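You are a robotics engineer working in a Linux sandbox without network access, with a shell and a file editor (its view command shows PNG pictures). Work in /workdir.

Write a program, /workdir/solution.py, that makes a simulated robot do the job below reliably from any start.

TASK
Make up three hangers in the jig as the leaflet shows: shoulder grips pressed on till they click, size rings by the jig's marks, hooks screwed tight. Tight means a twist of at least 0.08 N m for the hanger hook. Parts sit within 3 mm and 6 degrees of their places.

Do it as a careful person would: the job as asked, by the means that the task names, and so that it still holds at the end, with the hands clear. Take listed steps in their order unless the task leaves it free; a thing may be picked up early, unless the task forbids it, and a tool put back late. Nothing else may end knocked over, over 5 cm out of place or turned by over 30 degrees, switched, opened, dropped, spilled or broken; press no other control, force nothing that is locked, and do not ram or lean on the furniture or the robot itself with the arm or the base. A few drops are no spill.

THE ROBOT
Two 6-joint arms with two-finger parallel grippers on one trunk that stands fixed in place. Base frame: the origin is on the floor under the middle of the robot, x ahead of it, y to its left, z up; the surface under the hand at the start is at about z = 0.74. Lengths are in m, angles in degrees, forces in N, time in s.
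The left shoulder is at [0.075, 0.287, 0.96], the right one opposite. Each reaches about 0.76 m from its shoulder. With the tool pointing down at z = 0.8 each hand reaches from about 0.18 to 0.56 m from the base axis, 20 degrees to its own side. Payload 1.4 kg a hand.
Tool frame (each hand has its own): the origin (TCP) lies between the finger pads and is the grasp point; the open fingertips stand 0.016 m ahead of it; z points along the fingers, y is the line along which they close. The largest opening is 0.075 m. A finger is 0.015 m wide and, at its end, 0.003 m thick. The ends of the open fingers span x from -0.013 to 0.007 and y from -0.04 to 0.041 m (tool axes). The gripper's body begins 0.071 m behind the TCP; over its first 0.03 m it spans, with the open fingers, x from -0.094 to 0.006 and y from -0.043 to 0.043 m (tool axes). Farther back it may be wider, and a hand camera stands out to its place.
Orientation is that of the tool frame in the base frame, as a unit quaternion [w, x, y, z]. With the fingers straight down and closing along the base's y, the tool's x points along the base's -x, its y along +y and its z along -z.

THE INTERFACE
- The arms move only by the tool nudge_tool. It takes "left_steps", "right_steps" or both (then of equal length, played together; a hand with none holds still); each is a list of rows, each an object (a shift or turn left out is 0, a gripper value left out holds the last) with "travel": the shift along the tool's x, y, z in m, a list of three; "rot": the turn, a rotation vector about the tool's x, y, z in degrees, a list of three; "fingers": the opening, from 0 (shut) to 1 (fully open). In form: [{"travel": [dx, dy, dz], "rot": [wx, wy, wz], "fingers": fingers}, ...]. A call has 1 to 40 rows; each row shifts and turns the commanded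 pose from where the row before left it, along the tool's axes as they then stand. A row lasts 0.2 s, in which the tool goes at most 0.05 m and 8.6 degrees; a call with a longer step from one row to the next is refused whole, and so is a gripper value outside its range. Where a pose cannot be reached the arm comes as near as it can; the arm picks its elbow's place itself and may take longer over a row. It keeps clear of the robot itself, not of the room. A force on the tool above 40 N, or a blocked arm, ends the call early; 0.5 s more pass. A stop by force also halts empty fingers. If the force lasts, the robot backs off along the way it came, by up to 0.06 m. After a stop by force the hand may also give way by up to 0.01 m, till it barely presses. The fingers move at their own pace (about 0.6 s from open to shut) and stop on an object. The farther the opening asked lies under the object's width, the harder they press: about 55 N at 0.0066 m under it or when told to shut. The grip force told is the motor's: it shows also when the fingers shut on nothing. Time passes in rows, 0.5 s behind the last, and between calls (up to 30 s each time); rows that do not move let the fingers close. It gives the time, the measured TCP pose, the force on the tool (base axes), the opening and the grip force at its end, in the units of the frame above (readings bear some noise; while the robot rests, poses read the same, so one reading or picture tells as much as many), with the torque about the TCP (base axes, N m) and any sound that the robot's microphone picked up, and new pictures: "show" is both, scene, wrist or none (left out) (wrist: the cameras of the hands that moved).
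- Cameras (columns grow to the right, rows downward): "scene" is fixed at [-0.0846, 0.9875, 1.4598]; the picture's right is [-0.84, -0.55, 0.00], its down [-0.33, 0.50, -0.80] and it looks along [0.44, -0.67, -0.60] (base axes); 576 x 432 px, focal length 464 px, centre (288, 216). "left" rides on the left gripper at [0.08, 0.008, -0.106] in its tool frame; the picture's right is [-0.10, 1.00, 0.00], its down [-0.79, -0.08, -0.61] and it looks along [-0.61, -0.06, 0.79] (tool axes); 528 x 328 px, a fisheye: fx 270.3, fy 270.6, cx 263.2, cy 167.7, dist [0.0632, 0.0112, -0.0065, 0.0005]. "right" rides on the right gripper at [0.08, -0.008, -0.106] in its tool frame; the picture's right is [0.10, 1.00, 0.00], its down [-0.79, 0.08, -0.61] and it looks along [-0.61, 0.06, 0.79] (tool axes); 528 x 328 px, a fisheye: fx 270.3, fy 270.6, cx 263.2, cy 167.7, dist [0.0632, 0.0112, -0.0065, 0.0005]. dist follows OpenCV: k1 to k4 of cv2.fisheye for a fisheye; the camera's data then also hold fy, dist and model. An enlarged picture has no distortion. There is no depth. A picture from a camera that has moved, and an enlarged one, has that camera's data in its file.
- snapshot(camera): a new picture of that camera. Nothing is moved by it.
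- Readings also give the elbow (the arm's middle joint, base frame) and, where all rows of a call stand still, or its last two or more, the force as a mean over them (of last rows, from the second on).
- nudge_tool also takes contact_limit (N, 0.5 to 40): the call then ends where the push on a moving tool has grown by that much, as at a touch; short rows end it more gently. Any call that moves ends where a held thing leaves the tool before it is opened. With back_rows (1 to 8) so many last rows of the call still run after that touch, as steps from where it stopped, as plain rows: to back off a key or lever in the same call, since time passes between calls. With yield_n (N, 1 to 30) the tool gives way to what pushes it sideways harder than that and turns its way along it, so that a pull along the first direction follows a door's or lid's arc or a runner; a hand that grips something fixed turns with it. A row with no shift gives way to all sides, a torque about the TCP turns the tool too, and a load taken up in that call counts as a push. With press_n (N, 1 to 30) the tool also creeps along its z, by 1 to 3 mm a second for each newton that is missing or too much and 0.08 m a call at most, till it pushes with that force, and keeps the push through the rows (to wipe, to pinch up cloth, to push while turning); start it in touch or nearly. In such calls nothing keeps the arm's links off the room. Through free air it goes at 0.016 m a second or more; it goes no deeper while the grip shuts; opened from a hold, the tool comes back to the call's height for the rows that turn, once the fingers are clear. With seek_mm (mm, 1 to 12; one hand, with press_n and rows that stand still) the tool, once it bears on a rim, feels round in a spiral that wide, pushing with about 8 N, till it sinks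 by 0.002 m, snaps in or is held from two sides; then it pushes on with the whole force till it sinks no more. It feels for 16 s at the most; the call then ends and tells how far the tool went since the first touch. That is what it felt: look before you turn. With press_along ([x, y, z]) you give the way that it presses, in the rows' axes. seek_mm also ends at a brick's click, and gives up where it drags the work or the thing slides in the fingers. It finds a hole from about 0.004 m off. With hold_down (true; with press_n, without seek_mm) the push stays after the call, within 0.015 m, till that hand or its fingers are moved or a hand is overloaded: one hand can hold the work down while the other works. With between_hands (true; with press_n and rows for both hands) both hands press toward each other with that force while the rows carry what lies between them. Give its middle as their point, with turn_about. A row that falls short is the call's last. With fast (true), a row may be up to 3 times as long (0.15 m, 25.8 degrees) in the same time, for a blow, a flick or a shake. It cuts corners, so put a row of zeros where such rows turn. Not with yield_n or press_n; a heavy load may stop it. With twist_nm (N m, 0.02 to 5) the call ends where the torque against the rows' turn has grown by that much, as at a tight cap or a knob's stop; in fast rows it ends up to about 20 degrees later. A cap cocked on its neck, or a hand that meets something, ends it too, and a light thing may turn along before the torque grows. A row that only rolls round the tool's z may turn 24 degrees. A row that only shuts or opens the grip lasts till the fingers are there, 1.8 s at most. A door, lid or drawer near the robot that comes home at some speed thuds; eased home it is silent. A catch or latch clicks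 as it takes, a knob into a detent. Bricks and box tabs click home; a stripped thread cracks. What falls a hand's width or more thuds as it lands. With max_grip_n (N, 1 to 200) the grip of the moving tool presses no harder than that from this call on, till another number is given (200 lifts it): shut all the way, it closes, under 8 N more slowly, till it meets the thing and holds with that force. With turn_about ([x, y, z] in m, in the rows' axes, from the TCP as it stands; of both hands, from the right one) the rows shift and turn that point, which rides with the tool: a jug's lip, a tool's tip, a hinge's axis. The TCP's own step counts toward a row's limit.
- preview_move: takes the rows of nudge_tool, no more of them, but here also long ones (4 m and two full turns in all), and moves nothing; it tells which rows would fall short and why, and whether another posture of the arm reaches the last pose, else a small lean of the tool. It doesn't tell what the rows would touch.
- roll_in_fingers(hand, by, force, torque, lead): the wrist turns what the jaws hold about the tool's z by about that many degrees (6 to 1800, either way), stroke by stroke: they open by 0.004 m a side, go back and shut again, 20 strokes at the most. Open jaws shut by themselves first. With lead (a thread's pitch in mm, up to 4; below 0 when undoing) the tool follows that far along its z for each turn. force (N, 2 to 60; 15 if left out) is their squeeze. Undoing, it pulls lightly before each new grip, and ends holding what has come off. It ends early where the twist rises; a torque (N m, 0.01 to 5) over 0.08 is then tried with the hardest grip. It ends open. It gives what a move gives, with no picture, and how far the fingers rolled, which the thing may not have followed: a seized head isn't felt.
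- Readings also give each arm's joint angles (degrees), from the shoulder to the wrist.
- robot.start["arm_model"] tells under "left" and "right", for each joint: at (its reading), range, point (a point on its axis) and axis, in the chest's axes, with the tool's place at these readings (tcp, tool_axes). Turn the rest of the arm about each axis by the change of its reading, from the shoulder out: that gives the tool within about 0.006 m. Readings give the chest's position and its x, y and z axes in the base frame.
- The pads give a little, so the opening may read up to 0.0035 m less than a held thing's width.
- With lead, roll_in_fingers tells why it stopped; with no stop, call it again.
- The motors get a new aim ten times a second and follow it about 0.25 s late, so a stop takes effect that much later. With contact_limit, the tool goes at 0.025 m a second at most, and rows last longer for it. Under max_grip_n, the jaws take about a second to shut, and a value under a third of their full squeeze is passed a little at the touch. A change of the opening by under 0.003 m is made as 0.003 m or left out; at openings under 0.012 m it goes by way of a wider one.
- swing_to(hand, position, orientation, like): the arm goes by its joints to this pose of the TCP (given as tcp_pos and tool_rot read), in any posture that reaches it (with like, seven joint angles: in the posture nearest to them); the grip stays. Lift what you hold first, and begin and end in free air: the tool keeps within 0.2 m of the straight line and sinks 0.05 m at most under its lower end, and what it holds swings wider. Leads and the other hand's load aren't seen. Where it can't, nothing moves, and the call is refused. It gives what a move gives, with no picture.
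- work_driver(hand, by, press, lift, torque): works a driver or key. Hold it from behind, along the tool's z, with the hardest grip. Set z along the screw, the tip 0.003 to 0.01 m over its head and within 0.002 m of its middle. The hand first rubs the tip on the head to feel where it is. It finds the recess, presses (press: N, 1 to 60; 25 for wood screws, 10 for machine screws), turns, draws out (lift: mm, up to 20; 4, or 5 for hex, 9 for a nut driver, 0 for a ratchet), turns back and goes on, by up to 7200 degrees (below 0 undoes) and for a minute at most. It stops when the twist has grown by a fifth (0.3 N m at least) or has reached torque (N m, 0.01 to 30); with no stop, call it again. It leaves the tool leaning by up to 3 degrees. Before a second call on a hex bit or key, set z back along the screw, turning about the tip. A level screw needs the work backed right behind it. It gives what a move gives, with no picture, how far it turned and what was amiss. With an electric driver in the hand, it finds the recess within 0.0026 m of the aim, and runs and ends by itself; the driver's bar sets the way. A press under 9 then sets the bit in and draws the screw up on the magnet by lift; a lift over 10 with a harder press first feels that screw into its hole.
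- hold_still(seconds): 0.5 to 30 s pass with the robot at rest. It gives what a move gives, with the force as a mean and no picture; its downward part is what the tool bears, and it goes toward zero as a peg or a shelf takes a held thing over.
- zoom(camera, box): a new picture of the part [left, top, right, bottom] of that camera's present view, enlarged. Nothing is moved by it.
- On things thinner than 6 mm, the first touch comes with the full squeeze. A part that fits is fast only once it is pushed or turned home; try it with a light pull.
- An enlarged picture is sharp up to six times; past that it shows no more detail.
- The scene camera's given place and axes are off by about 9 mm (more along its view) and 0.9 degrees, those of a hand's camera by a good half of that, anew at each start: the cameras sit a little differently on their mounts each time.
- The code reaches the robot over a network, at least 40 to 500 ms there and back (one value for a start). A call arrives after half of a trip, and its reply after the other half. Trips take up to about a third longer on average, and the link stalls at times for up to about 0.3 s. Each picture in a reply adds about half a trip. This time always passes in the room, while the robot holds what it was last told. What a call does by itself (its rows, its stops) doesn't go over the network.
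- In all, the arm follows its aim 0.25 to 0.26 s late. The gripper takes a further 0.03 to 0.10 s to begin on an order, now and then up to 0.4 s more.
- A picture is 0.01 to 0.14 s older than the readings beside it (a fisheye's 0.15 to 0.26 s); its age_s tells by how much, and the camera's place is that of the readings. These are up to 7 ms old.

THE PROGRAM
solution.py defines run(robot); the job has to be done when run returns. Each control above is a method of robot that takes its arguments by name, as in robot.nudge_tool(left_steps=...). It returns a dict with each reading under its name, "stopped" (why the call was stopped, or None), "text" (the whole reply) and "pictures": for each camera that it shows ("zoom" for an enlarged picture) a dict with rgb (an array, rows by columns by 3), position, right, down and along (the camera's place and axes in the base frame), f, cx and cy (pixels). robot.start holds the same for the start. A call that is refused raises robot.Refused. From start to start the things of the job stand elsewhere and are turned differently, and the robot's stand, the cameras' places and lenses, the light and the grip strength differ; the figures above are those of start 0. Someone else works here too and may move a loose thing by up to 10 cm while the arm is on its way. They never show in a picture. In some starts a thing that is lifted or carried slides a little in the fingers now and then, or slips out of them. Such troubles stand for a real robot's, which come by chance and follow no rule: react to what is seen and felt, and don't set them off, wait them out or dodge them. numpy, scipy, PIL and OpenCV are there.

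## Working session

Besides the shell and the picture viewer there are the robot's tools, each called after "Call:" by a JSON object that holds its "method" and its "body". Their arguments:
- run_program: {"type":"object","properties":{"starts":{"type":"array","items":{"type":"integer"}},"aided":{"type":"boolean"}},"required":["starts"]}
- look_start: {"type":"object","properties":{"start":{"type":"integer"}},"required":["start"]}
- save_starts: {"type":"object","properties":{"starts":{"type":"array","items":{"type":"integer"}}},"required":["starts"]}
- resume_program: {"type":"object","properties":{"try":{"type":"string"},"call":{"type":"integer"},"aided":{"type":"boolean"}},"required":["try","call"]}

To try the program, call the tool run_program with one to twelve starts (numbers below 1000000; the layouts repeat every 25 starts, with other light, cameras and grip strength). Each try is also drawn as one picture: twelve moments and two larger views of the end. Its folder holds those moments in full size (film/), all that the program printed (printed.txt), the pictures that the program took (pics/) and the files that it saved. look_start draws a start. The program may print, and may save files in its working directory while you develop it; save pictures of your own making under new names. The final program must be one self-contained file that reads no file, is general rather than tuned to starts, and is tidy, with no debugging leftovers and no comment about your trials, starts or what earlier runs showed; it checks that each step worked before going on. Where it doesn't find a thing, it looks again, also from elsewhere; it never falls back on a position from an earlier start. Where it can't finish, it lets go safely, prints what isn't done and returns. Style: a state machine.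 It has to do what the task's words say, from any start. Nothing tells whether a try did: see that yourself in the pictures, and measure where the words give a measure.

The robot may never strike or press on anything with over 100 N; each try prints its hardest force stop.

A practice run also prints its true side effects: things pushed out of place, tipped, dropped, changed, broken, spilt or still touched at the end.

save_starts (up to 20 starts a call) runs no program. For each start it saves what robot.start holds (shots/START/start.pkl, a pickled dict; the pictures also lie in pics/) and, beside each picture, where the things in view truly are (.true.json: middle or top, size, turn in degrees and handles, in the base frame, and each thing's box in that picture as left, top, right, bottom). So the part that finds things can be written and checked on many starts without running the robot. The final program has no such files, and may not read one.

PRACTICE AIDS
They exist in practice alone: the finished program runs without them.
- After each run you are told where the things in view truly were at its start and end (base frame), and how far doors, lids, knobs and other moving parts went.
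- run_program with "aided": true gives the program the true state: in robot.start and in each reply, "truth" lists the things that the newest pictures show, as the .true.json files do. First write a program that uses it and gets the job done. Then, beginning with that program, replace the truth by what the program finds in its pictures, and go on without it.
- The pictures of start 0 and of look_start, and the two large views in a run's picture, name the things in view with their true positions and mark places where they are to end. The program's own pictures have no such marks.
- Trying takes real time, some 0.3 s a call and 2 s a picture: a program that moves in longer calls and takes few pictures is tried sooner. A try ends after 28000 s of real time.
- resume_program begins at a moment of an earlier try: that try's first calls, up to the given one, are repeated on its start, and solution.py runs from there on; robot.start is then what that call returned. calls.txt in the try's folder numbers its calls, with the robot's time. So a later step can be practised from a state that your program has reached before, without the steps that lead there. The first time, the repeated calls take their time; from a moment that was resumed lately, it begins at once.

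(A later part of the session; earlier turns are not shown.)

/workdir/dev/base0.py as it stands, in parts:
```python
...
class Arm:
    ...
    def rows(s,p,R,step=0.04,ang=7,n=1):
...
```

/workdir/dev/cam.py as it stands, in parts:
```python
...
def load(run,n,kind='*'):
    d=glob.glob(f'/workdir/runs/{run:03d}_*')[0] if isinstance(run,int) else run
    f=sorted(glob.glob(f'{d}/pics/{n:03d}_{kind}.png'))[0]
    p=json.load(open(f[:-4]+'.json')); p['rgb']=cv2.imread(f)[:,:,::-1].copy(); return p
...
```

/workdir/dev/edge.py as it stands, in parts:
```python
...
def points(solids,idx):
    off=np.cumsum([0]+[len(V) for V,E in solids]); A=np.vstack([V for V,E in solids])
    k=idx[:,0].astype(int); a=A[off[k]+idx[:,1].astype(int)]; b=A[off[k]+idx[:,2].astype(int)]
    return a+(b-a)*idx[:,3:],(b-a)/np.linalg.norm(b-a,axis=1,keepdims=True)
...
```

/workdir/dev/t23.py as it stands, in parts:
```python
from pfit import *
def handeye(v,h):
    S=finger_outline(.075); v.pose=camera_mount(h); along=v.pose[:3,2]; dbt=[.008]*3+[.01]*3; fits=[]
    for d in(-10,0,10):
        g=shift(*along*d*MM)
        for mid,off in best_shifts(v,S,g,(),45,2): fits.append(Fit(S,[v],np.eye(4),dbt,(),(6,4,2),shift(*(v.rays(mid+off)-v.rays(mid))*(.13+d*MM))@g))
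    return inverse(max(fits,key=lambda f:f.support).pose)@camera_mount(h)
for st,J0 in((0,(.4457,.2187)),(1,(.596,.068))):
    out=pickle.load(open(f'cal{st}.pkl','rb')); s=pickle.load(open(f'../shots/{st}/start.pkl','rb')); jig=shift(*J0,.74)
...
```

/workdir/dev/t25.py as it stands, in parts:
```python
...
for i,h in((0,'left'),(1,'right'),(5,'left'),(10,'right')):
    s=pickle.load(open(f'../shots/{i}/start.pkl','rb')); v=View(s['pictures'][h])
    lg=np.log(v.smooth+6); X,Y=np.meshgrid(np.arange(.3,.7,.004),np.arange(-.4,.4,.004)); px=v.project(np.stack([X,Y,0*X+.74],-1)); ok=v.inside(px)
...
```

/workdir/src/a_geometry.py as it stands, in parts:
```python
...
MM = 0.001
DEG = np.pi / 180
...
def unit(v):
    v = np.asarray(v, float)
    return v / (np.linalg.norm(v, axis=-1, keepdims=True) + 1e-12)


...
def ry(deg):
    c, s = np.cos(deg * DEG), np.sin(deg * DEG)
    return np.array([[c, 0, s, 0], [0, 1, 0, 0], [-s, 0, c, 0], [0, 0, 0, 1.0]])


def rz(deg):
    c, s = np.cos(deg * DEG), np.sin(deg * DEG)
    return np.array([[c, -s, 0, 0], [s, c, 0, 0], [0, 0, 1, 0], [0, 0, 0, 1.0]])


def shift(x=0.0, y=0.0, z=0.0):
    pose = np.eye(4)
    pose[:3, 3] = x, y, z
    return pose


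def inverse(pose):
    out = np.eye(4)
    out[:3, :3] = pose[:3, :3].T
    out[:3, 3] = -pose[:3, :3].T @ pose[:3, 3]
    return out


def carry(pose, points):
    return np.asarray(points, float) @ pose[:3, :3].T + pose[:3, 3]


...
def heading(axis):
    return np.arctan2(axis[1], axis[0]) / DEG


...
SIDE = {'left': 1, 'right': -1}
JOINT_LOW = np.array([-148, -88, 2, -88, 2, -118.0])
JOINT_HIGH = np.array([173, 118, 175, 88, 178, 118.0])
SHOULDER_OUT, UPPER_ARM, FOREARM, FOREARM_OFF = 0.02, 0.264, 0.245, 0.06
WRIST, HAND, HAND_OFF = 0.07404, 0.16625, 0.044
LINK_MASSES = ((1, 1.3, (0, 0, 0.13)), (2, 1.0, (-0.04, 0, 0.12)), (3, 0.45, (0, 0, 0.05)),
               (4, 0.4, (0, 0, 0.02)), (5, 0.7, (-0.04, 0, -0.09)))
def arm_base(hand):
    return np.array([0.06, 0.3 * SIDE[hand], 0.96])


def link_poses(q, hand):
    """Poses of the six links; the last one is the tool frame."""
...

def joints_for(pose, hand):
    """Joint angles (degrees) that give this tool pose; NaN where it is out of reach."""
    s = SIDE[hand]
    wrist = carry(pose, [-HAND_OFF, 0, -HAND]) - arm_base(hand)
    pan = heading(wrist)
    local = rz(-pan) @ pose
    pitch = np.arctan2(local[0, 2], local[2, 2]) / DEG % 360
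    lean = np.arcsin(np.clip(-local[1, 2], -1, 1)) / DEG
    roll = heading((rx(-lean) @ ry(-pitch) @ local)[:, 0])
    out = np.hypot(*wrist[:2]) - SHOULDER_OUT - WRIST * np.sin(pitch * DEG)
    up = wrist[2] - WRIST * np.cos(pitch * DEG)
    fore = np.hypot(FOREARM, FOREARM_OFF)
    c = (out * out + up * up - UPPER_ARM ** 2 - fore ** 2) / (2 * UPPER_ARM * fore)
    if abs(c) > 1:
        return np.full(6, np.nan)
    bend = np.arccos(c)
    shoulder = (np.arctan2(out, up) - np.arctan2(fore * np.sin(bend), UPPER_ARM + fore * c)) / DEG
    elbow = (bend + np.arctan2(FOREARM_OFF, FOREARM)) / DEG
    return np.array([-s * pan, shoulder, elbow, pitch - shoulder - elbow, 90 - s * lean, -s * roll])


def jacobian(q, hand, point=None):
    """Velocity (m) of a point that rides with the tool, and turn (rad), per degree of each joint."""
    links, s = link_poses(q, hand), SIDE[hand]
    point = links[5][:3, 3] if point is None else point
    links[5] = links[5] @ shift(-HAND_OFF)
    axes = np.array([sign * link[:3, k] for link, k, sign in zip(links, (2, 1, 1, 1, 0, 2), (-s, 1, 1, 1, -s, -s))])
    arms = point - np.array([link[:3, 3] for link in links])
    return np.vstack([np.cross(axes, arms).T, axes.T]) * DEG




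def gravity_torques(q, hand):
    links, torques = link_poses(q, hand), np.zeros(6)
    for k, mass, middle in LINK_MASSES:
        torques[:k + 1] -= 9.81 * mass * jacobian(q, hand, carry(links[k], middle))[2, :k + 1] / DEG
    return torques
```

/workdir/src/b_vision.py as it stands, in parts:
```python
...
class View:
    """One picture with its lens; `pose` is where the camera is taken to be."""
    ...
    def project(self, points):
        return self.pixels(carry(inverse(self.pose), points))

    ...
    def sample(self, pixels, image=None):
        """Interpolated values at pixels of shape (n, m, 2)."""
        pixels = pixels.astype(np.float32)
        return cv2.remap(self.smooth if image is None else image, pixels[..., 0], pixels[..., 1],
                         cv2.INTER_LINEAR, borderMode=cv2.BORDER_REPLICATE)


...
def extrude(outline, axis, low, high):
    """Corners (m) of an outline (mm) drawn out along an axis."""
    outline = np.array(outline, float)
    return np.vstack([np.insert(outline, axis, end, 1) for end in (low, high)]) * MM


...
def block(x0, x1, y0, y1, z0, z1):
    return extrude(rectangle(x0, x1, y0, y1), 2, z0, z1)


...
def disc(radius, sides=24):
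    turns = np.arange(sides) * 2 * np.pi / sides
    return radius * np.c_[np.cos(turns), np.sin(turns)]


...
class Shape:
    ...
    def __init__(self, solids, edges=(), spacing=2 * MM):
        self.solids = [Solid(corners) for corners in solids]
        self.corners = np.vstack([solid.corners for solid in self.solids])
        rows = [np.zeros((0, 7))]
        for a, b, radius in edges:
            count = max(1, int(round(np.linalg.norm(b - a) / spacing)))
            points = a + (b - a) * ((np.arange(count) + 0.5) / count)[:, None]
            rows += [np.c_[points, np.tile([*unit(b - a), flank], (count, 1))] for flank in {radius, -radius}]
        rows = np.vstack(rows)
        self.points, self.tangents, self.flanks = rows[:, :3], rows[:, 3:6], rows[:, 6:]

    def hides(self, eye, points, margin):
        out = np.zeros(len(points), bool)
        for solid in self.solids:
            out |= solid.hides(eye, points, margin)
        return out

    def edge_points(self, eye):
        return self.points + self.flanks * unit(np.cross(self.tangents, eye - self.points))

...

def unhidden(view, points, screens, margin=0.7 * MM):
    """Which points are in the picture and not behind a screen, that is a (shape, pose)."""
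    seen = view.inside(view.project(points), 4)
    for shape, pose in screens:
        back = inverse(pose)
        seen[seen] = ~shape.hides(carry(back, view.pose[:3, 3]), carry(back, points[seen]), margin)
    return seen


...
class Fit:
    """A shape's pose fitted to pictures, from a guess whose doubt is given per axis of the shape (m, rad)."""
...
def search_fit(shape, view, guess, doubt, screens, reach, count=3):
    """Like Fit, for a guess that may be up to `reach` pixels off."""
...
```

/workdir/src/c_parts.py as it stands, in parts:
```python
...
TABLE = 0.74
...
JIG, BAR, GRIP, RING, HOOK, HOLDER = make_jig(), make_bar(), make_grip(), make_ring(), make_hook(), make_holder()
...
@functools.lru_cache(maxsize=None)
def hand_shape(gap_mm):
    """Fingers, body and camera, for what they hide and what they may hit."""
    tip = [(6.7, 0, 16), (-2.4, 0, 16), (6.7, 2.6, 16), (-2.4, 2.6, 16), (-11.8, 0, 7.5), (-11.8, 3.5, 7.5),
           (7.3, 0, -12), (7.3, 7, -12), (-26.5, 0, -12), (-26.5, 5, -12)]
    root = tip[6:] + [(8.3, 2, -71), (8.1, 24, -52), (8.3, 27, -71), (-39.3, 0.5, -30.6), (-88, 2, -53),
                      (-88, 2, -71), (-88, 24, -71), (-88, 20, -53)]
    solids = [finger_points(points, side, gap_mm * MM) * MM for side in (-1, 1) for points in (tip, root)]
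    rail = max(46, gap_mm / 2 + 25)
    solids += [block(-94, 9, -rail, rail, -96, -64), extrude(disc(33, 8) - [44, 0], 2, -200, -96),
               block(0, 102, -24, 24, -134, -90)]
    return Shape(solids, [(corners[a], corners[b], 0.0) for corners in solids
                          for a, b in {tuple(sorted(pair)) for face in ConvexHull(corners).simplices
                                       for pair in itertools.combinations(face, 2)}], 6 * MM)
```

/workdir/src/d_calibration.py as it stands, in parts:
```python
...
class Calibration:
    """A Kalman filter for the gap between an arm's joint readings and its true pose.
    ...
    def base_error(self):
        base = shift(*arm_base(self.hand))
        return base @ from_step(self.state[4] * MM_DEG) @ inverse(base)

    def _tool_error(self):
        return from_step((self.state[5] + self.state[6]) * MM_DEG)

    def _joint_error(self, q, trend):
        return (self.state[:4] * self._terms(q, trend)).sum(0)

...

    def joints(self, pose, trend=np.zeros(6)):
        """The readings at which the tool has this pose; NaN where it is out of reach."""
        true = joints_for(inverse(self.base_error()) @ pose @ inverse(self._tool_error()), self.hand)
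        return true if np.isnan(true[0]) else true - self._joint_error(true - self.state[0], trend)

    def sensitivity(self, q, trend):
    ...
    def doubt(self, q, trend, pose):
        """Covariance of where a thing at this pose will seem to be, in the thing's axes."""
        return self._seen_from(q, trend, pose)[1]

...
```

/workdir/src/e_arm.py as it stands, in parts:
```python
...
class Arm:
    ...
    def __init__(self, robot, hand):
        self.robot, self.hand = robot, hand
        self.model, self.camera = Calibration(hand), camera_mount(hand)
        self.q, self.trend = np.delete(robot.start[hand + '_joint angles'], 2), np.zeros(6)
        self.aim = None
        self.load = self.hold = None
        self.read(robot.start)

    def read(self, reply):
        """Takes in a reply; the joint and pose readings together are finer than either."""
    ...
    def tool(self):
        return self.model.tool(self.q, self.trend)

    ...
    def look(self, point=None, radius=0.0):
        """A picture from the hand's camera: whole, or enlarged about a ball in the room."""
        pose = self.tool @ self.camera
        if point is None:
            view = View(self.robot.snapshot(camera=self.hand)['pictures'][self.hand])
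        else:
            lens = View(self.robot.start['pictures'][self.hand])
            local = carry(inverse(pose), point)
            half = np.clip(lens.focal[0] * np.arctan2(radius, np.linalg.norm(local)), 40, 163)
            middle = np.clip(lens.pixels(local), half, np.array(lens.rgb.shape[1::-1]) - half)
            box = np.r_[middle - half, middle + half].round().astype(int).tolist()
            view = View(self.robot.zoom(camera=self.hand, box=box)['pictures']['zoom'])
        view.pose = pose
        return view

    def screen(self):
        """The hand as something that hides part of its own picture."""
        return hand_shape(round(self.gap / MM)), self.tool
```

View /workdir/m.png

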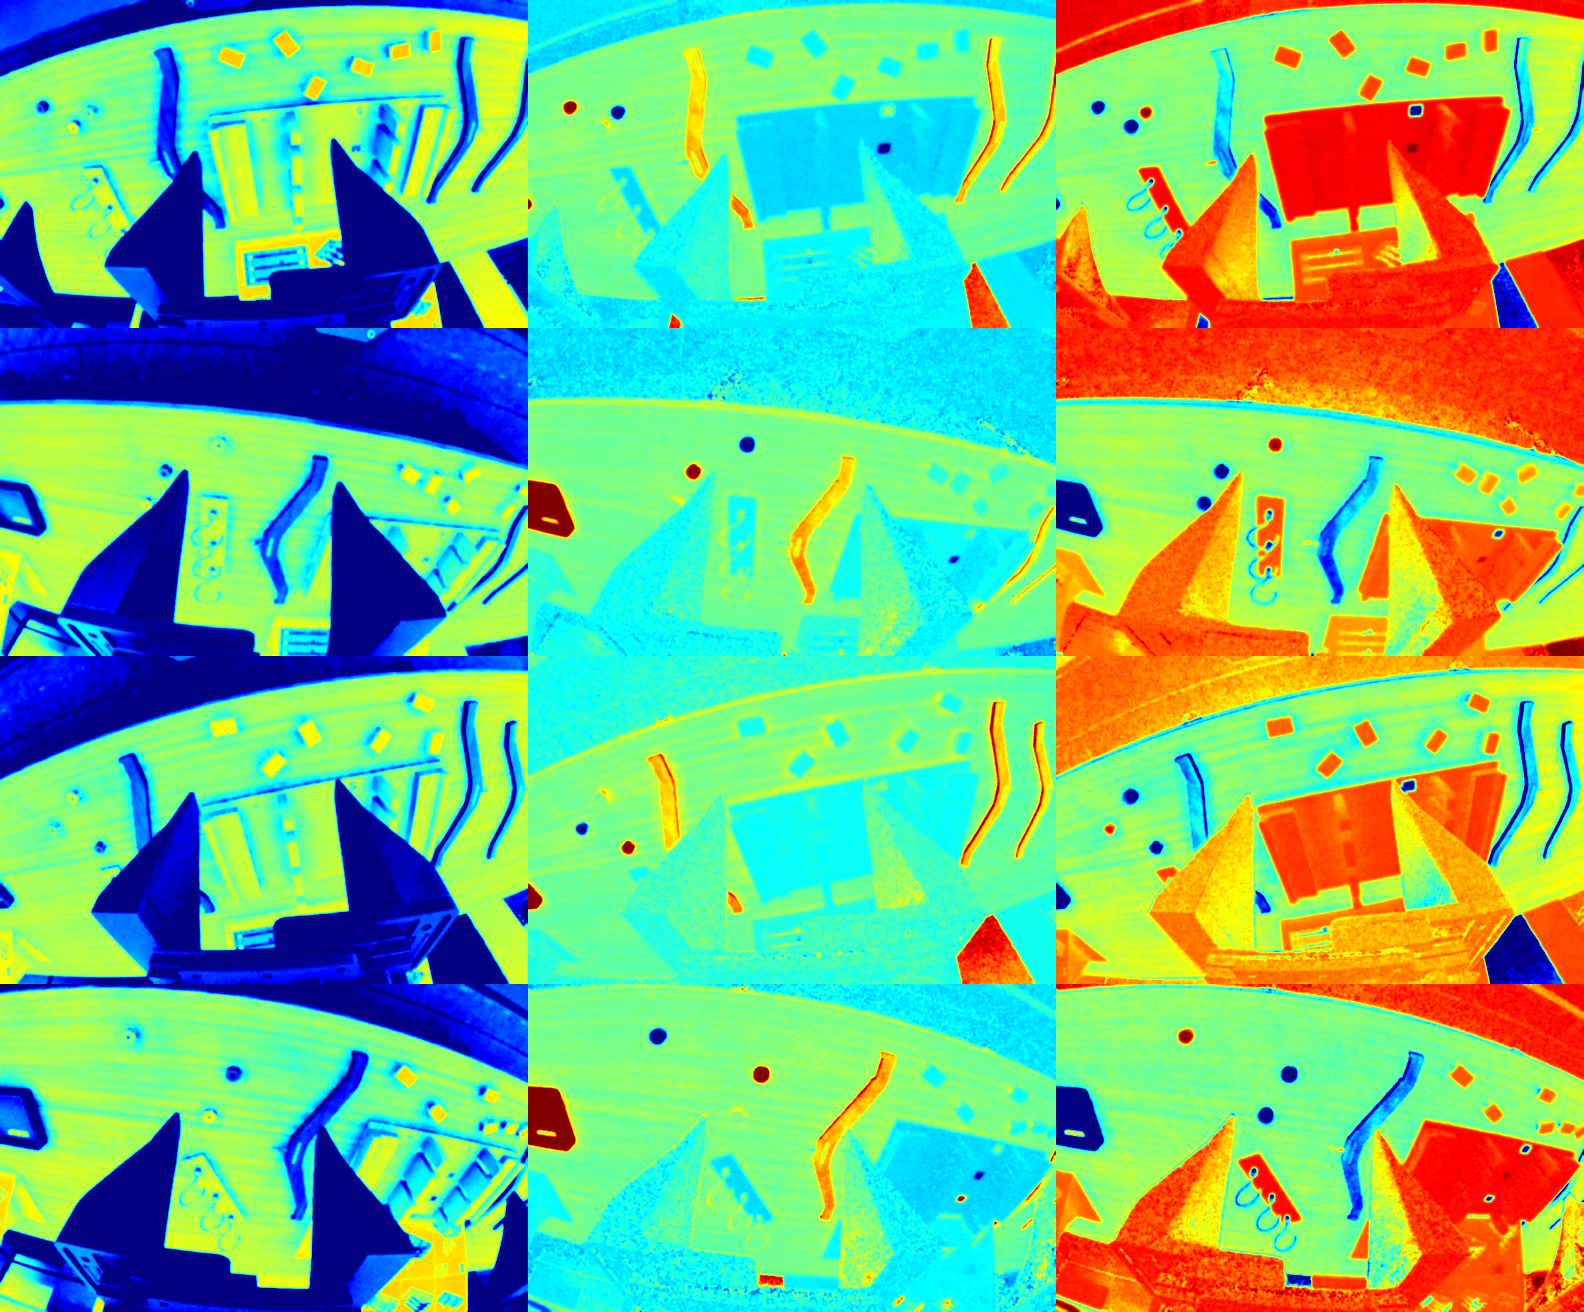

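```bash
cd /workdir && python3 - <<'EOF'
s=open('src/a_geometry.py').read()
a=s.index("def joints_for"); b=s.index("def jacobian")
s=s[:a]+'''def joints_for(poses, hand):
    """Joint angles (degrees) that give a tool pose, or each of an array of them; NaN where out of reach."""
    s = SIDE[hand]
    across, ahead = poses[..., :3, 0], poses[..., :3, 2]
    wrist = poses[..., :3, 3] - HAND_OFF * across - HAND * ahead - arm_base(hand)
    pan = np.arctan2(wrist[..., 1], wrist[..., 0])
    outward = np.stack([np.cos(pan), np.sin(pan), 0 * pan], -1)
    sideways = np.stack([-np.sin(pan), np.cos(pan), 0 * pan], -1)
    pitch = np.arctan2((ahead * outward).sum(-1), ahead[..., 2]) % (2 * np.pi)
    lean = np.arcsin(np.clip(-(ahead * sideways).sum(-1), -1, 1))
    unrolled = unit(np.cross(sideways, ahead))
    roll = np.arctan2((across * np.cross(ahead, unrolled)).sum(-1), (across * unrolled).sum(-1))
    out = np.hypot(wrist[..., 0], wrist[..., 1]) - SHOULDER_OUT - WRIST * np.sin(pitch)
    up = wrist[..., 2] - WRIST * np.cos(pitch)
    fore = np.hypot(FOREARM, FOREARM_OFF)
    c = (out * out + up * up - UPPER_ARM ** 2 - fore ** 2) / (2 * UPPER_ARM * fore)
    bend = np.where(abs(c) <= 1, np.arccos(np.clip(c, -1, 1)), np.nan)
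    shoulder = np.arctan2(out, up) - np.arctan2(fore * np.sin(bend), UPPER_ARM + fore * c)
    elbow = bend + np.arctan2(FOREARM_OFF, FOREARM)
    q = np.stack([-s * pan, shoulder, elbow, pitch - shoulder - elbow, np.pi / 2 - s * lean, -s * roll], -1)
    return q / DEG + 0 * bend[..., None]


def strain(q):
    """How awkward a posture is: 0 is easy, infinite is out of reach or at a joint's end."""
    room = np.minimum(q - JOINT_LOW, JOINT_HIGH - q)
    room[..., 2] = np.minimum(room[..., 2], 2 * (q[..., 2] - 26))
    room[..., 4] = 0.6 * room[..., 4]
    cost = (np.clip(1 - room / 40, 0, 1) ** 2).sum(-1)
    return np.where(room.min(-1) > 5, cost, np.inf)


'''+s[b:]
a=s.index("def gravity_torques")
s=s[:a]+'''def gravity_torques(q, hand):
    links, torques = link_poses(q, hand), np.zeros(6)
    axes = {1: links[1][:3, 1], 2: links[2][:3, 1], 3: links[3][:3, 1], 4: -SIDE[hand] * links[4][:3, 0]}
    for k, mass, middle in LINK_MASSES:
        centre = carry(links[k], middle)
        for j in range(1, min(k, 4) + 1):
            lever = centre - links[j][:3, 3]
            torques[j] -= 9.81 * mass * (axes[j][0] * lever[1] - axes[j][1] * lever[0])
    return torques
'''
open('src/a_geometry.py','w').write(s)

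s=open('src/d_calibration.py').read()
s=s.replace('''    def joints(self, pose, trend=np.zeros(6)):
        """The readings at which the tool has this pose; NaN where it is out of reach."""
        true = joints_for(inverse(self.base_error()) @ pose @ inverse(self._tool_error()), self.hand)
        return true if np.isnan(true[0]) else true - self._joint_error(true - self.state[0], trend)
''','''    def rough_joints(self, poses):
        """Readings for an array of tool poses, to within a degree."""
        return joints_for(inverse(self.base_error()) @ poses @ inverse(self._tool_error()), self.hand) - self.state[0]

    def joints(self, pose, trend=np.zeros(6)):
        """The readings at which the tool has this pose; NaN where it is out of reach."""
        q = self.rough_joints(pose)
        return q + self.state[0] - self._joint_error(q, trend)
''')
open('src/d_calibration.py','w').write(s)

s=open('src/b_vision.py').read()
s=s.replace('''        self.points, self.tangents, self.flanks = rows[:, :3], rows[:, 3:6], rows[:, 6:]
''','''        self.points, self.tangents, self.flanks = rows[:, :3], rows[:, 3:6], rows[:, 6:]
        both = np.vstack([self.corners, self.points])
        self.low, self.high = both.min(0), both.max(0)
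        self.middle, self.radius = (self.low + self.high) / 2, np.linalg.norm(self.high - self.low) / 2

    def distance(self, points, most):
        """A lower bound of the least distance of these points from the solids, capped at `most`."""
        near = points[((points > self.low - most) & (points < self.high + most)).all(1)]
        return min([most] + [solid.distance(near).min() for solid in self.solids if len(near)])
''')
s=s.replace('''def unhidden(''','''def separation(shape, pose, other, other_pose, most):
    """How far apart two placed shapes are, capped at `most`."""
    between = inverse(other_pose) @ pose
    if np.linalg.norm(carry(between, shape.middle) - other.middle) > shape.radius + other.radius + most:
        return most
    return min(other.distance(carry(between, shape.points), most),
               shape.distance(carry(inverse(between), other.points), most))


def unhidden(''')
open('src/b_vision.py','w').write(s)

s=open('src/c_parts.py').read()
s=s.replace('def hand_shape(gap_mm):\n    """Fingers, body and camera, for what they hide and what they may hit."""','def hand_shape(gap_mm, with_camera=True):\n    """Fingers, body and camera, for what they hide and what they may hit."""')
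s=s.replace("""extrude(disc(33, 8) - [44, 0], 2, -200, -96),
               block(0, 102, -24, 24, -134, -90)]
""","""extrude(disc(33, 8) - [44, 0], 2, -200, -96)]
    solids += [block(0, 102, -24, 24, -134, -90)] * with_camera
""")
open('src/c_parts.py','w').write(s)
s=open('src/e_arm.py').read()
s=s.replace("hand_shape(round(self.gap / MM)), self.tool","hand_shape(round(self.gap / MM), False), self.tool")
open('src/e_arm.py','w').write(s)
EOF
cat > src/f_finding.py <<'EOF'


# ---------------------------------------------------------------- finding things on the table

SHAPES = {'jig': JIG, 'bar': BAR, 'grip': GRIP, 'ring': RING, 'hook': HOOK, 'holder': HOLDER}
BAR_LYING = shift(0.0495, 0, 0.006) @ ry(-90)
# For each kind: its pose at rest on the table, the height of its top, the turns that differ, its colours.
RESTING = {'jig': (np.eye(4), 0.02, range(-12, 13, 4), ['pale']),
           'bar': (BAR_LYING, 0.009, range(0, 360, 4), ['brown']),
           'grip': (np.eye(4), 0.012, range(0, 180, 15), ['pale']),
           'ring': (np.eye(4), 0.009, [0], ['yellow', 'green', 'red']),
           'holder': (np.eye(4), 0.011, range(0, 180, 5), ['pale'])}
CELL = 3 * MM


class Thing:
    def __init__(self, kind, pose, colour=None):
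        self.kind, self.shape, self.pose, self.colour = kind, SHAPES[kind], pose, colour

    @property
    def middle(self):
        return carry(self.pose, self.shape.middle)


def hand_mask(view, screen):
    """The pixels that the hand covers."""
    shape, pose = screen
    mask = np.zeros(view.rgb.shape[:2], np.uint8)
    for solid in shape.solids:
        corners = carry(pose, solid.corners)
        pixels = view.project(np.vstack([corners] + [(corners + corner) / 2 for corner in corners]))
        cv2.fillConvexPoly(mask, cv2.convexHull(pixels.clip(-3000, 3000).astype(np.int32)), 1)
    return cv2.dilate(mask, np.ones((5, 5))) > 0


def colour_masks(view, reference):
    """Which pixels have which colour, judged against the log colour of the bare table."""
    red, green, blue = np.moveaxis(np.log(view.smooth + 6) - reference, 2, 0)
    return {'pale': (blue - red > 0.11) & (abs(red - green) < 0.35) & (green > -0.8),
            'brown': (red - green > 0.08) & (red - green < 0.65) & (green < -0.35),
            'yellow': (blue - green < -0.35) & (abs(red - green) < 0.3) & (green > -0.6),
            'green': red - green < -0.45,
            'red': red - green > 0.65}


def table_colour(view, covered):
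    pixels = np.log(view.smooth[~covered][::7] + 6)
    pixels = pixels[pixels[:, 1] > np.percentile(pixels[:, 1], 80) - 0.4]
    warmth = pixels[:, 0] - pixels[:, 2]
    return np.median(pixels[abs(warmth - np.percentile(warmth, 75)) < 0.05], axis=0)


@functools.lru_cache(maxsize=None)
def footprint(kind, turn):
    """A thing seen from above, as a filter that scores 1 for a perfect match."""
    shape, pose = SHAPES[kind], rz(turn) @ RESTING[kind][0]
    half = int(shape.radius / CELL) + 8
    inside = np.zeros((2 * half + 1, 2 * half + 1), np.uint8)
    for solid in shape.solids:
        cells = carry(pose, solid.corners)[:, 1::-1] / CELL + half
        cv2.fillConvexPoly(inside, cv2.convexHull((cells * 16).astype(np.int32)), 1, shift=4)
    border = cv2.dilate(inside, np.ones((11, 11))) - cv2.dilate(inside, np.ones((3, 3)))
    return (inside / inside.sum() - border / border.sum()).astype(np.float32)


def resting_doubt(pose, spread, turn):
    """Covariance, in a thing's axes, of a shift (m) over the table and a turn (degrees) on it."""
    to_thing = np.kron(np.eye(2), pose[:3, :3].T)
    return to_thing @ np.diag(np.array([spread, spread, 0.2 * MM, 0.1 * DEG, 0.1 * DEG, turn * DEG]) ** 2) @ to_thing.T


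def resting_guesses(view, screen, kind, low, high, most):
    """Poses and colours of what looks like this kind of thing between two corners on the table."""
    rest, height, turns, colours = RESTING[kind]
    pad = SHAPES[kind].radius + 0.02
    grid = np.stack(np.meshgrid(*(np.arange(a - pad, b + pad, CELL) for a, b in zip(low, high)), [TABLE + height],
                                indexing='ij'), -1)[:, :, 0]
    pixels, covered = view.project(grid), hand_mask(view, screen)
    seen = view.inside(pixels) & (view.sample(pixels, covered.astype(np.float32)) < 0.5)
    masks, guesses = colour_masks(view, table_colour(view, covered)), []
    allowed = ((grid[..., :2] >= low) & (grid[..., :2] <= high)).all(-1)
    for colour in colours:
        level = np.where(seen, view.sample(pixels, masks[colour].astype(np.float32)) - 0.5, 0).astype(np.float32)
        scores = np.array([cv2.filter2D(level, -1, footprint(kind, turn), borderType=cv2.BORDER_CONSTANT)
                           for turn in turns])
        best = np.where(allowed, scores.max(0), 0)
        for _ in range(most):
            cell = np.unravel_index(best.argmax(), best.shape)
            if best[cell] < 0.35:
                break
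            guesses.append((shift(*grid[cell][:2], TABLE) @ rz(turns[scores[:, *cell].argmax()]) @ rest, colour))
            best[np.linalg.norm(grid - grid[cell], axis=2) < min(SHAPES[kind].radius, 0.04) + 0.004] = 0
    return guesses
EOF
cd dev; cat > t26.py <<'EOF'
from pfit import *
src=open('t23.py').read(); exec(src[src.index('def handeye'):src.index('for st,J0')])
for i in range(12):
    s=pickle.load(open(f'../shots/{i}/start.pkl','rb')); truth={(t['name'],tuple(t['centre'])) for f in glob.glob(f'../shots/{i}/pics/*.true.json') for t in json.load(open(f))['things']}
    for h in('left','right'):
        v=View(s['pictures'][h]); cam=handeye(v,h); c=Calibration(h); q=np.delete(s[h+'_joint angles'],2); tr=np.zeros(6); v.pose=c.tool(q)@cam; scr=(hand_shape(75,False),c.tool(q)); t=time.time()
        G=resting_guesses(v,scr,'jig',(.35,-.1),(.75,.5),3)
        fits=[search_fit(JIG,v,g,resting_doubt(g,.02,4)+c.doubt(q,tr,g),[scr],25) for g,_ in G]
        out=f'{i} {h} '+' '.join(f'{f.support:.2f}({f.pose[0,3]:.3f},{f.pose[1,3]:.3f},{heading(f.pose[:,0]):.0f})' for f in fits)
        for kind in('bar','grip','ring','holder'):
            out+=' | '+kind
            for g,col in resting_guesses(v,scr,kind,(.18,-.5),(.7,.85),8):
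                f=Fit(SHAPES[kind],[v],g,resting_doubt(g,.004,6)+c.doubt(q,tr,g),[scr],(4,3,2)); m=carry(f.pose,SHAPES[kind].middle)
                d=min([np.linalg.norm(m[:2]-p[:2]) for n,p in truth if kind in n and (kind!='ring' or col in n)]+[9])
                out+=f' {f.support:.2f}'+('' if d<.04 else '!')
        print(out,round(time.time()-t,1))
EOF
python3 t26.py
```

```text
0 left 0.80(0.427,0.202,-2) 0.80(0.427,0.202,-2) 0.49(0.427,0.201,1) | bar 0.84 0.88 0.96 0.55! 0.44! 0.54! 0.51! 0.60! | grip 0.72 0.69 0.94 0.91 0.74 0.90 0.47! 0.60! | ring 0.90 0.68! 0.00! 0.39! 0.93 0.54! 0.00! 0.39! 0.91 0.00! 0.39! | holder 0.74 0.85! 0.35! 0.58! 0.76! 0.61! 0.31! 0.72! 4.4
0 right 0.81(0.420,0.226,2) 0.42(0.402,0.190,4) 0.41(0.427,0.078,2) | bar 0.94 0.69! 0.41! 0.38 0.32! | grip 0.62 0.71 0.25 0.51! 0.61! 0.51! 0.30! 0.55! | ring 0.92 0.56! 0.13! 0.51! 1.00 0.50! 0.13! 0.51! 0.96 0.13! 0.51! | holder 0.89 0.64! 0.64! 0.65! 0.69! 0.60! 0.45! 0.44! 3.3
1 left 0.78(0.606,0.086,2) 0.41(0.596,0.010,7) | bar 0.89 0.93 0.73! 0.94 0.49! 0.73! 0.45! 0.44! | grip 0.74 0.65 0.73 0.80 0.76 0.38! 0.12! 0.51! | ring | holder 0.87 0.61! 0.65! 0.70! 0.61! 0.83 0.68! 0.46! 2.8
1 right 0.62(0.598,0.093,-2) 0.42(0.614,0.180,-9) 0.65(0.589,0.078,-1) | bar 0.88 0.86 0.38! 0.72! 0.43 0.88 0.48! 0.83! | grip 0.66! 0.68 0.26! 0.76 0.72 0.63! 0.57! 0.39! | ring 0.90 0.61! 0.61! 0.97 0.61! 0.90 | holder 0.87 0.54! 0.65 0.63! 0.75! 0.73! 0.52! 0.73! 3.0
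2 left 0.58(0.467,0.353,-1) 0.80(0.465,0.349,1) 0.34(0.470,0.451,-2) | bar 0.83! 0.91 0.42! 0.35 0.57 0.58! 0.57! 0.54! | grip 0.77! 0.74! 0.68 0.93 0.85 0.69 0.58! 0.26! | ring 0.92 0.71! 0.28! 0.89 0.47! 0.28! 0.31! 0.41! 0.46! 0.45! 0.79 0.28! | holder 0.51! 0.41! 0.68! 0.63! 0.52! 0.53! 0.50! 0.35! 3.2
2 right 0.57(0.473,0.293,-0) 0.38(0.459,0.212,8) 0.46(0.457,0.257,0) | bar 0.66! 0.49 0.39! 0.59! 0.47! | grip 0.72 0.80 0.71 0.71 0.72 0.48! 0.72! 0.55! | ring 0.90 0.48! 0.31! 0.96 0.51! 0.31! 0.29! 0.44! 0.47! 0.31! 0.30! | holder 0.50! 0.66! 0.51! 0.29! 0.60! 0.55! 0.45! 0.88 3.0
3 left 0.86(0.407,0.252,4) 0.64(0.411,0.259,3) 0.85(0.407,0.252,4) | bar 0.88! 0.63! 0.60 0.64! 0.53 0.81! 0.43! 0.52! | grip 0.77 0.75 0.77! 0.93 0.60! 0.54! 0.57! 0.62! | ring 0.91 0.79! 0.34! 0.89 0.53! 0.34! 0.96 0.37! 0.49! 0.44! 0.46! 0.34! | holder 0.69! 0.39! 0.65! 0.55! 0.48! 0.49! 0.26! 0.65! 2.9
3 right 0.78(0.411,0.209,0) 0.48(0.406,0.193,0) 0.77(0.411,0.209,0) | bar 0.91 0.65! 0.40! 0.41 0.31! | grip 0.71 0.49! 0.79 0.65 0.65! 0.34! 0.61! 0.33! | ring 0.92 0.62! 0.00! 0.23! 0.98 0.47! 0.00! 0.23! 0.98 0.00! 0.23! | holder 0.74 0.66! 0.66! 0.67! 0.33! 0.57 0.57! 0.66! 3.5
4 left 0.85(0.412,0.256,2) 0.86(0.412,0.256,2) 0.85(0.412,0.256,2) | bar 0.91! 0.68! 0.63! 0.57! 0.52! 0.67! 0.42! 0.62 | grip 0.73! 0.80! 0.88 0.81! 0.74 0.91! 0.62! 0.58! | ring 0.92 0.67! 0.00! 0.87! 0.55! 0.00! 0.96 0.27! 0.42! 0.43! 0.49! 0.47! 0.00! | holder 0.77! 0.38! 0.69! 0.64! 0.55! 0.66! 0.69! 0.78! 4.4
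4 right 0.72(0.431,0.209,-2) 0.73(0.431,0.209,-2) 0.51(0.421,0.194,-1) | bar 0.89 0.38! 0.36 0.61! 0.37! | grip 0.73 0.70 0.67 0.68 0.71! 0.50! 0.58! 0.31! | ring 0.90 0.59! 0.94 0.46! 0.97 | holder 0.79 0.67 0.62! 0.63! 0.52! 0.66! 0.60! 0.64! 3.9
5 left 0.83(0.526,0.218,4) 0.83(0.526,0.218,4) 0.49(0.524,0.213,9) | bar 0.76! 0.90! 0.59! 0.59! 0.60 0.76 0.52 0.80! | grip 0.95 0.92 0.68 0.76 0.75 0.74 0.72! 0.43! | ring 0.89 0.61! 0.94! 0.85 0.55! 0.94! 0.91 0.55! 0.94! | holder 0.58! 0.61! 0.61! 0.35! 0.66! 0.34! 0.29! 0.80! 3.5
5 right 0.83(0.538,0.224,-0) 0.42(0.557,0.279,-15) | bar 0.92 0.43! 0.44! 0.55! 0.56! 0.32! 0.38! | grip 0.73 0.78 0.66! 0.73 0.49! 0.20! 0.21! 0.54! | ring 0.90 0.61! 0.00! 0.56! 0.94 0.94 0.00! | holder 0.64! 0.83 0.64! 0.65! 0.74! 0.61! 0.51! 0.63! 2.4
6 left 0.86(0.475,0.227,1) 0.42(0.467,0.171,1) 0.54(0.471,0.231,-3) | bar 0.94 0.96 0.65! 0.65! 0.64 0.65! 0.61! 0.60 | grip 0.92 0.80 0.82 0.81 0.89 0.90 0.53! 0.61! | ring 0.92 0.76! 0.00! 0.96 0.00! 0.88 0.00! | holder 0.80! 0.60! 0.79! 0.59! 0.60! 0.55! 0.70! 0.33! 2.9
6 right 0.65(0.482,0.219,-3) 0.63(0.489,0.228,-4) 0.51(0.458,0.164,-0) | bar 0.77 0.44! 0.49! 0.40! 0.70 | grip 0.64 0.60! 0.33! 0.52! 0.28! 0.32! 0.27! 0.50! | ring 0.89 0.22! 0.77 0.22! 0.72 | holder 0.80! 0.82! 0.61! 0.59! 0.79! 0.66! 0.42! 0.64! 3.0
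7 left 0.86(0.430,0.363,-3) 0.53(0.425,0.365,-6) 0.45(0.414,0.333,-3) | bar 0.93 0.84 0.93 0.54 0.58! 0.61! 0.61! 0.50! | grip 0.94 0.69 0.69 0.79 0.91 0.56! 0.51! 0.58! | ring 0.89 0.73! 0.28! 0.21! 0.89! 0.61! 0.21! 0.93 0.28! 0.21! | holder 0.42! 0.88! 0.36! 0.67! 0.59! 0.60! 0.52! 0.52! 2.9
7 right 0.32(0.684,0.291,3) | bar 0.91! 0.68! 0.59! 0.37! | grip 0.56! 0.35! 0.49! 0.51! 0.34! 0.50! 0.33! 0.66! | ring 0.88! 0.81! 0.93! 0.94 0.81! 0.93! 0.84! 0.25! 0.45! 0.46! 0.29! 0.21! 0.43! 0.12! | holder 0.78! 0.68! 0.56! 0.66! 0.63! 0.63! 0.63! 0.41! 2.0
8 left 0.84(0.427,0.320,-1) 0.83(0.427,0.320,-1) 0.82(0.427,0.320,-1) | bar 0.87 0.96 0.89 0.66 0.58! 0.86! 0.62! 0.93! | grip 0.74 0.94 0.83 0.74 0.74 0.93 0.66! 0.47! | ring 0.85 0.68! 0.00! 0.92 0.50! 0.00! 0.85 0.99! 0.00! | holder 0.66! 0.43! 0.35! 0.63! 0.57! 0.62! 0.31! 0.66! 3.4
8 right 0.35(0.687,0.275,12) | bar 0.94 0.55! 0.58 0.68! 0.64! 0.38! 0.38! 0.51! | grip 0.58! 0.57! 0.30! 0.51! 0.60! 0.32! 0.50! 0.62! | ring 0.92 0.54! 0.90 0.54! 0.87 0.47! 0.45! 0.30! 0.20! 0.33! 0.41! 0.54! | holder 0.80! 0.73! 0.29! 0.67! 0.21! 0.67! 0.57! 3.8
9 left 0.76(0.583,0.178,-1) 0.49(0.544,0.182,-4) | bar 0.89 0.88 0.68! 0.35! 0.44! 0.62! 0.48 0.51! | grip 0.44 0.78 0.27 0.55 0.40! 0.41! 0.60! 0.69! | ring 0.80 0.85! 0.85! 0.85! | holder 0.84 0.58! 0.65! 0.68! 0.79! 0.54! 0.51! 0.34! 3.5
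9 right 0.62(0.593,0.178,-1) | bar 0.84 0.38! | grip 0.63 0.61! 0.59 0.72 0.19 0.77! 0.67 0.56! | ring 0.88 0.56! 0.04! 0.24! 0.98 0.51! 0.04! 0.98 0.04! 0.24! | holder 0.78 0.64! 0.52 0.66! 0.73! 0.56! 0.27! 0.64! 2.4
10 left 0.73(0.471,0.226,-1) 0.48(0.466,0.231,-4) 0.44(0.402,0.226,1) | bar 0.67! 0.90 0.57 0.49! 0.52! 0.48! 0.40 0.53! | grip 0.72 0.65 0.90 0.72 0.93 0.91 0.59! 0.56! | ring 0.90 0.67! 0.42! 0.54! 0.42! 0.83 0.42! | holder 0.35! 0.61! 0.55! 0.47! 0.35! 0.51! 0.62! 0.65! 3.0
10 right 0.76(0.487,0.199,-3) 0.77(0.487,0.199,-3) 0.44(0.465,0.148,2) | bar 0.72! 0.59 0.54! 0.38! | grip 0.68 0.65 0.76 0.72 0.67 0.59! 0.37! 0.54! | ring 0.90 0.55! 0.00! 0.97 0.52! 0.55! 0.00! 0.97 0.55! 0.00! | holder 0.76 0.65! 0.65! 0.54 0.74! 0.46! 0.63! 0.64! 4.6
11 left 0.85(0.489,0.218,-6) 0.44(0.477,0.161,-5) 0.42(0.489,0.235,-8) | bar 0.93 0.66! 0.97! 0.61 0.71! 0.59! 0.55! 0.59! | grip 0.75 0.90 0.75 0.82 0.73 0.72 0.65! 0.61! | ring 0.90! 0.65! 0.00! 0.00! 0.86! 0.00! 0.00! 0.92! 0.00! 0.00! | holder 0.63! 0.42! 0.59! 0.50! 0.58! 0.64! 0.30! 0.66! 3.5
11 right 0.78(0.494,0.222,-2) 0.66(0.494,0.219,-3) 0.51(0.476,0.151,-7) | bar 0.88 0.55! 0.53! 0.76! 0.48! 0.33! 0.49! 0.57! | grip 0.55! 0.42! 0.47! 0.14! 0.23! 0.64! 0.61! 0.67! | ring 0.90 0.85 0.82 | holder 0.84! 0.71! 0.59! 0.60! 0.54! 0.61! 0.63! 3.5
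```

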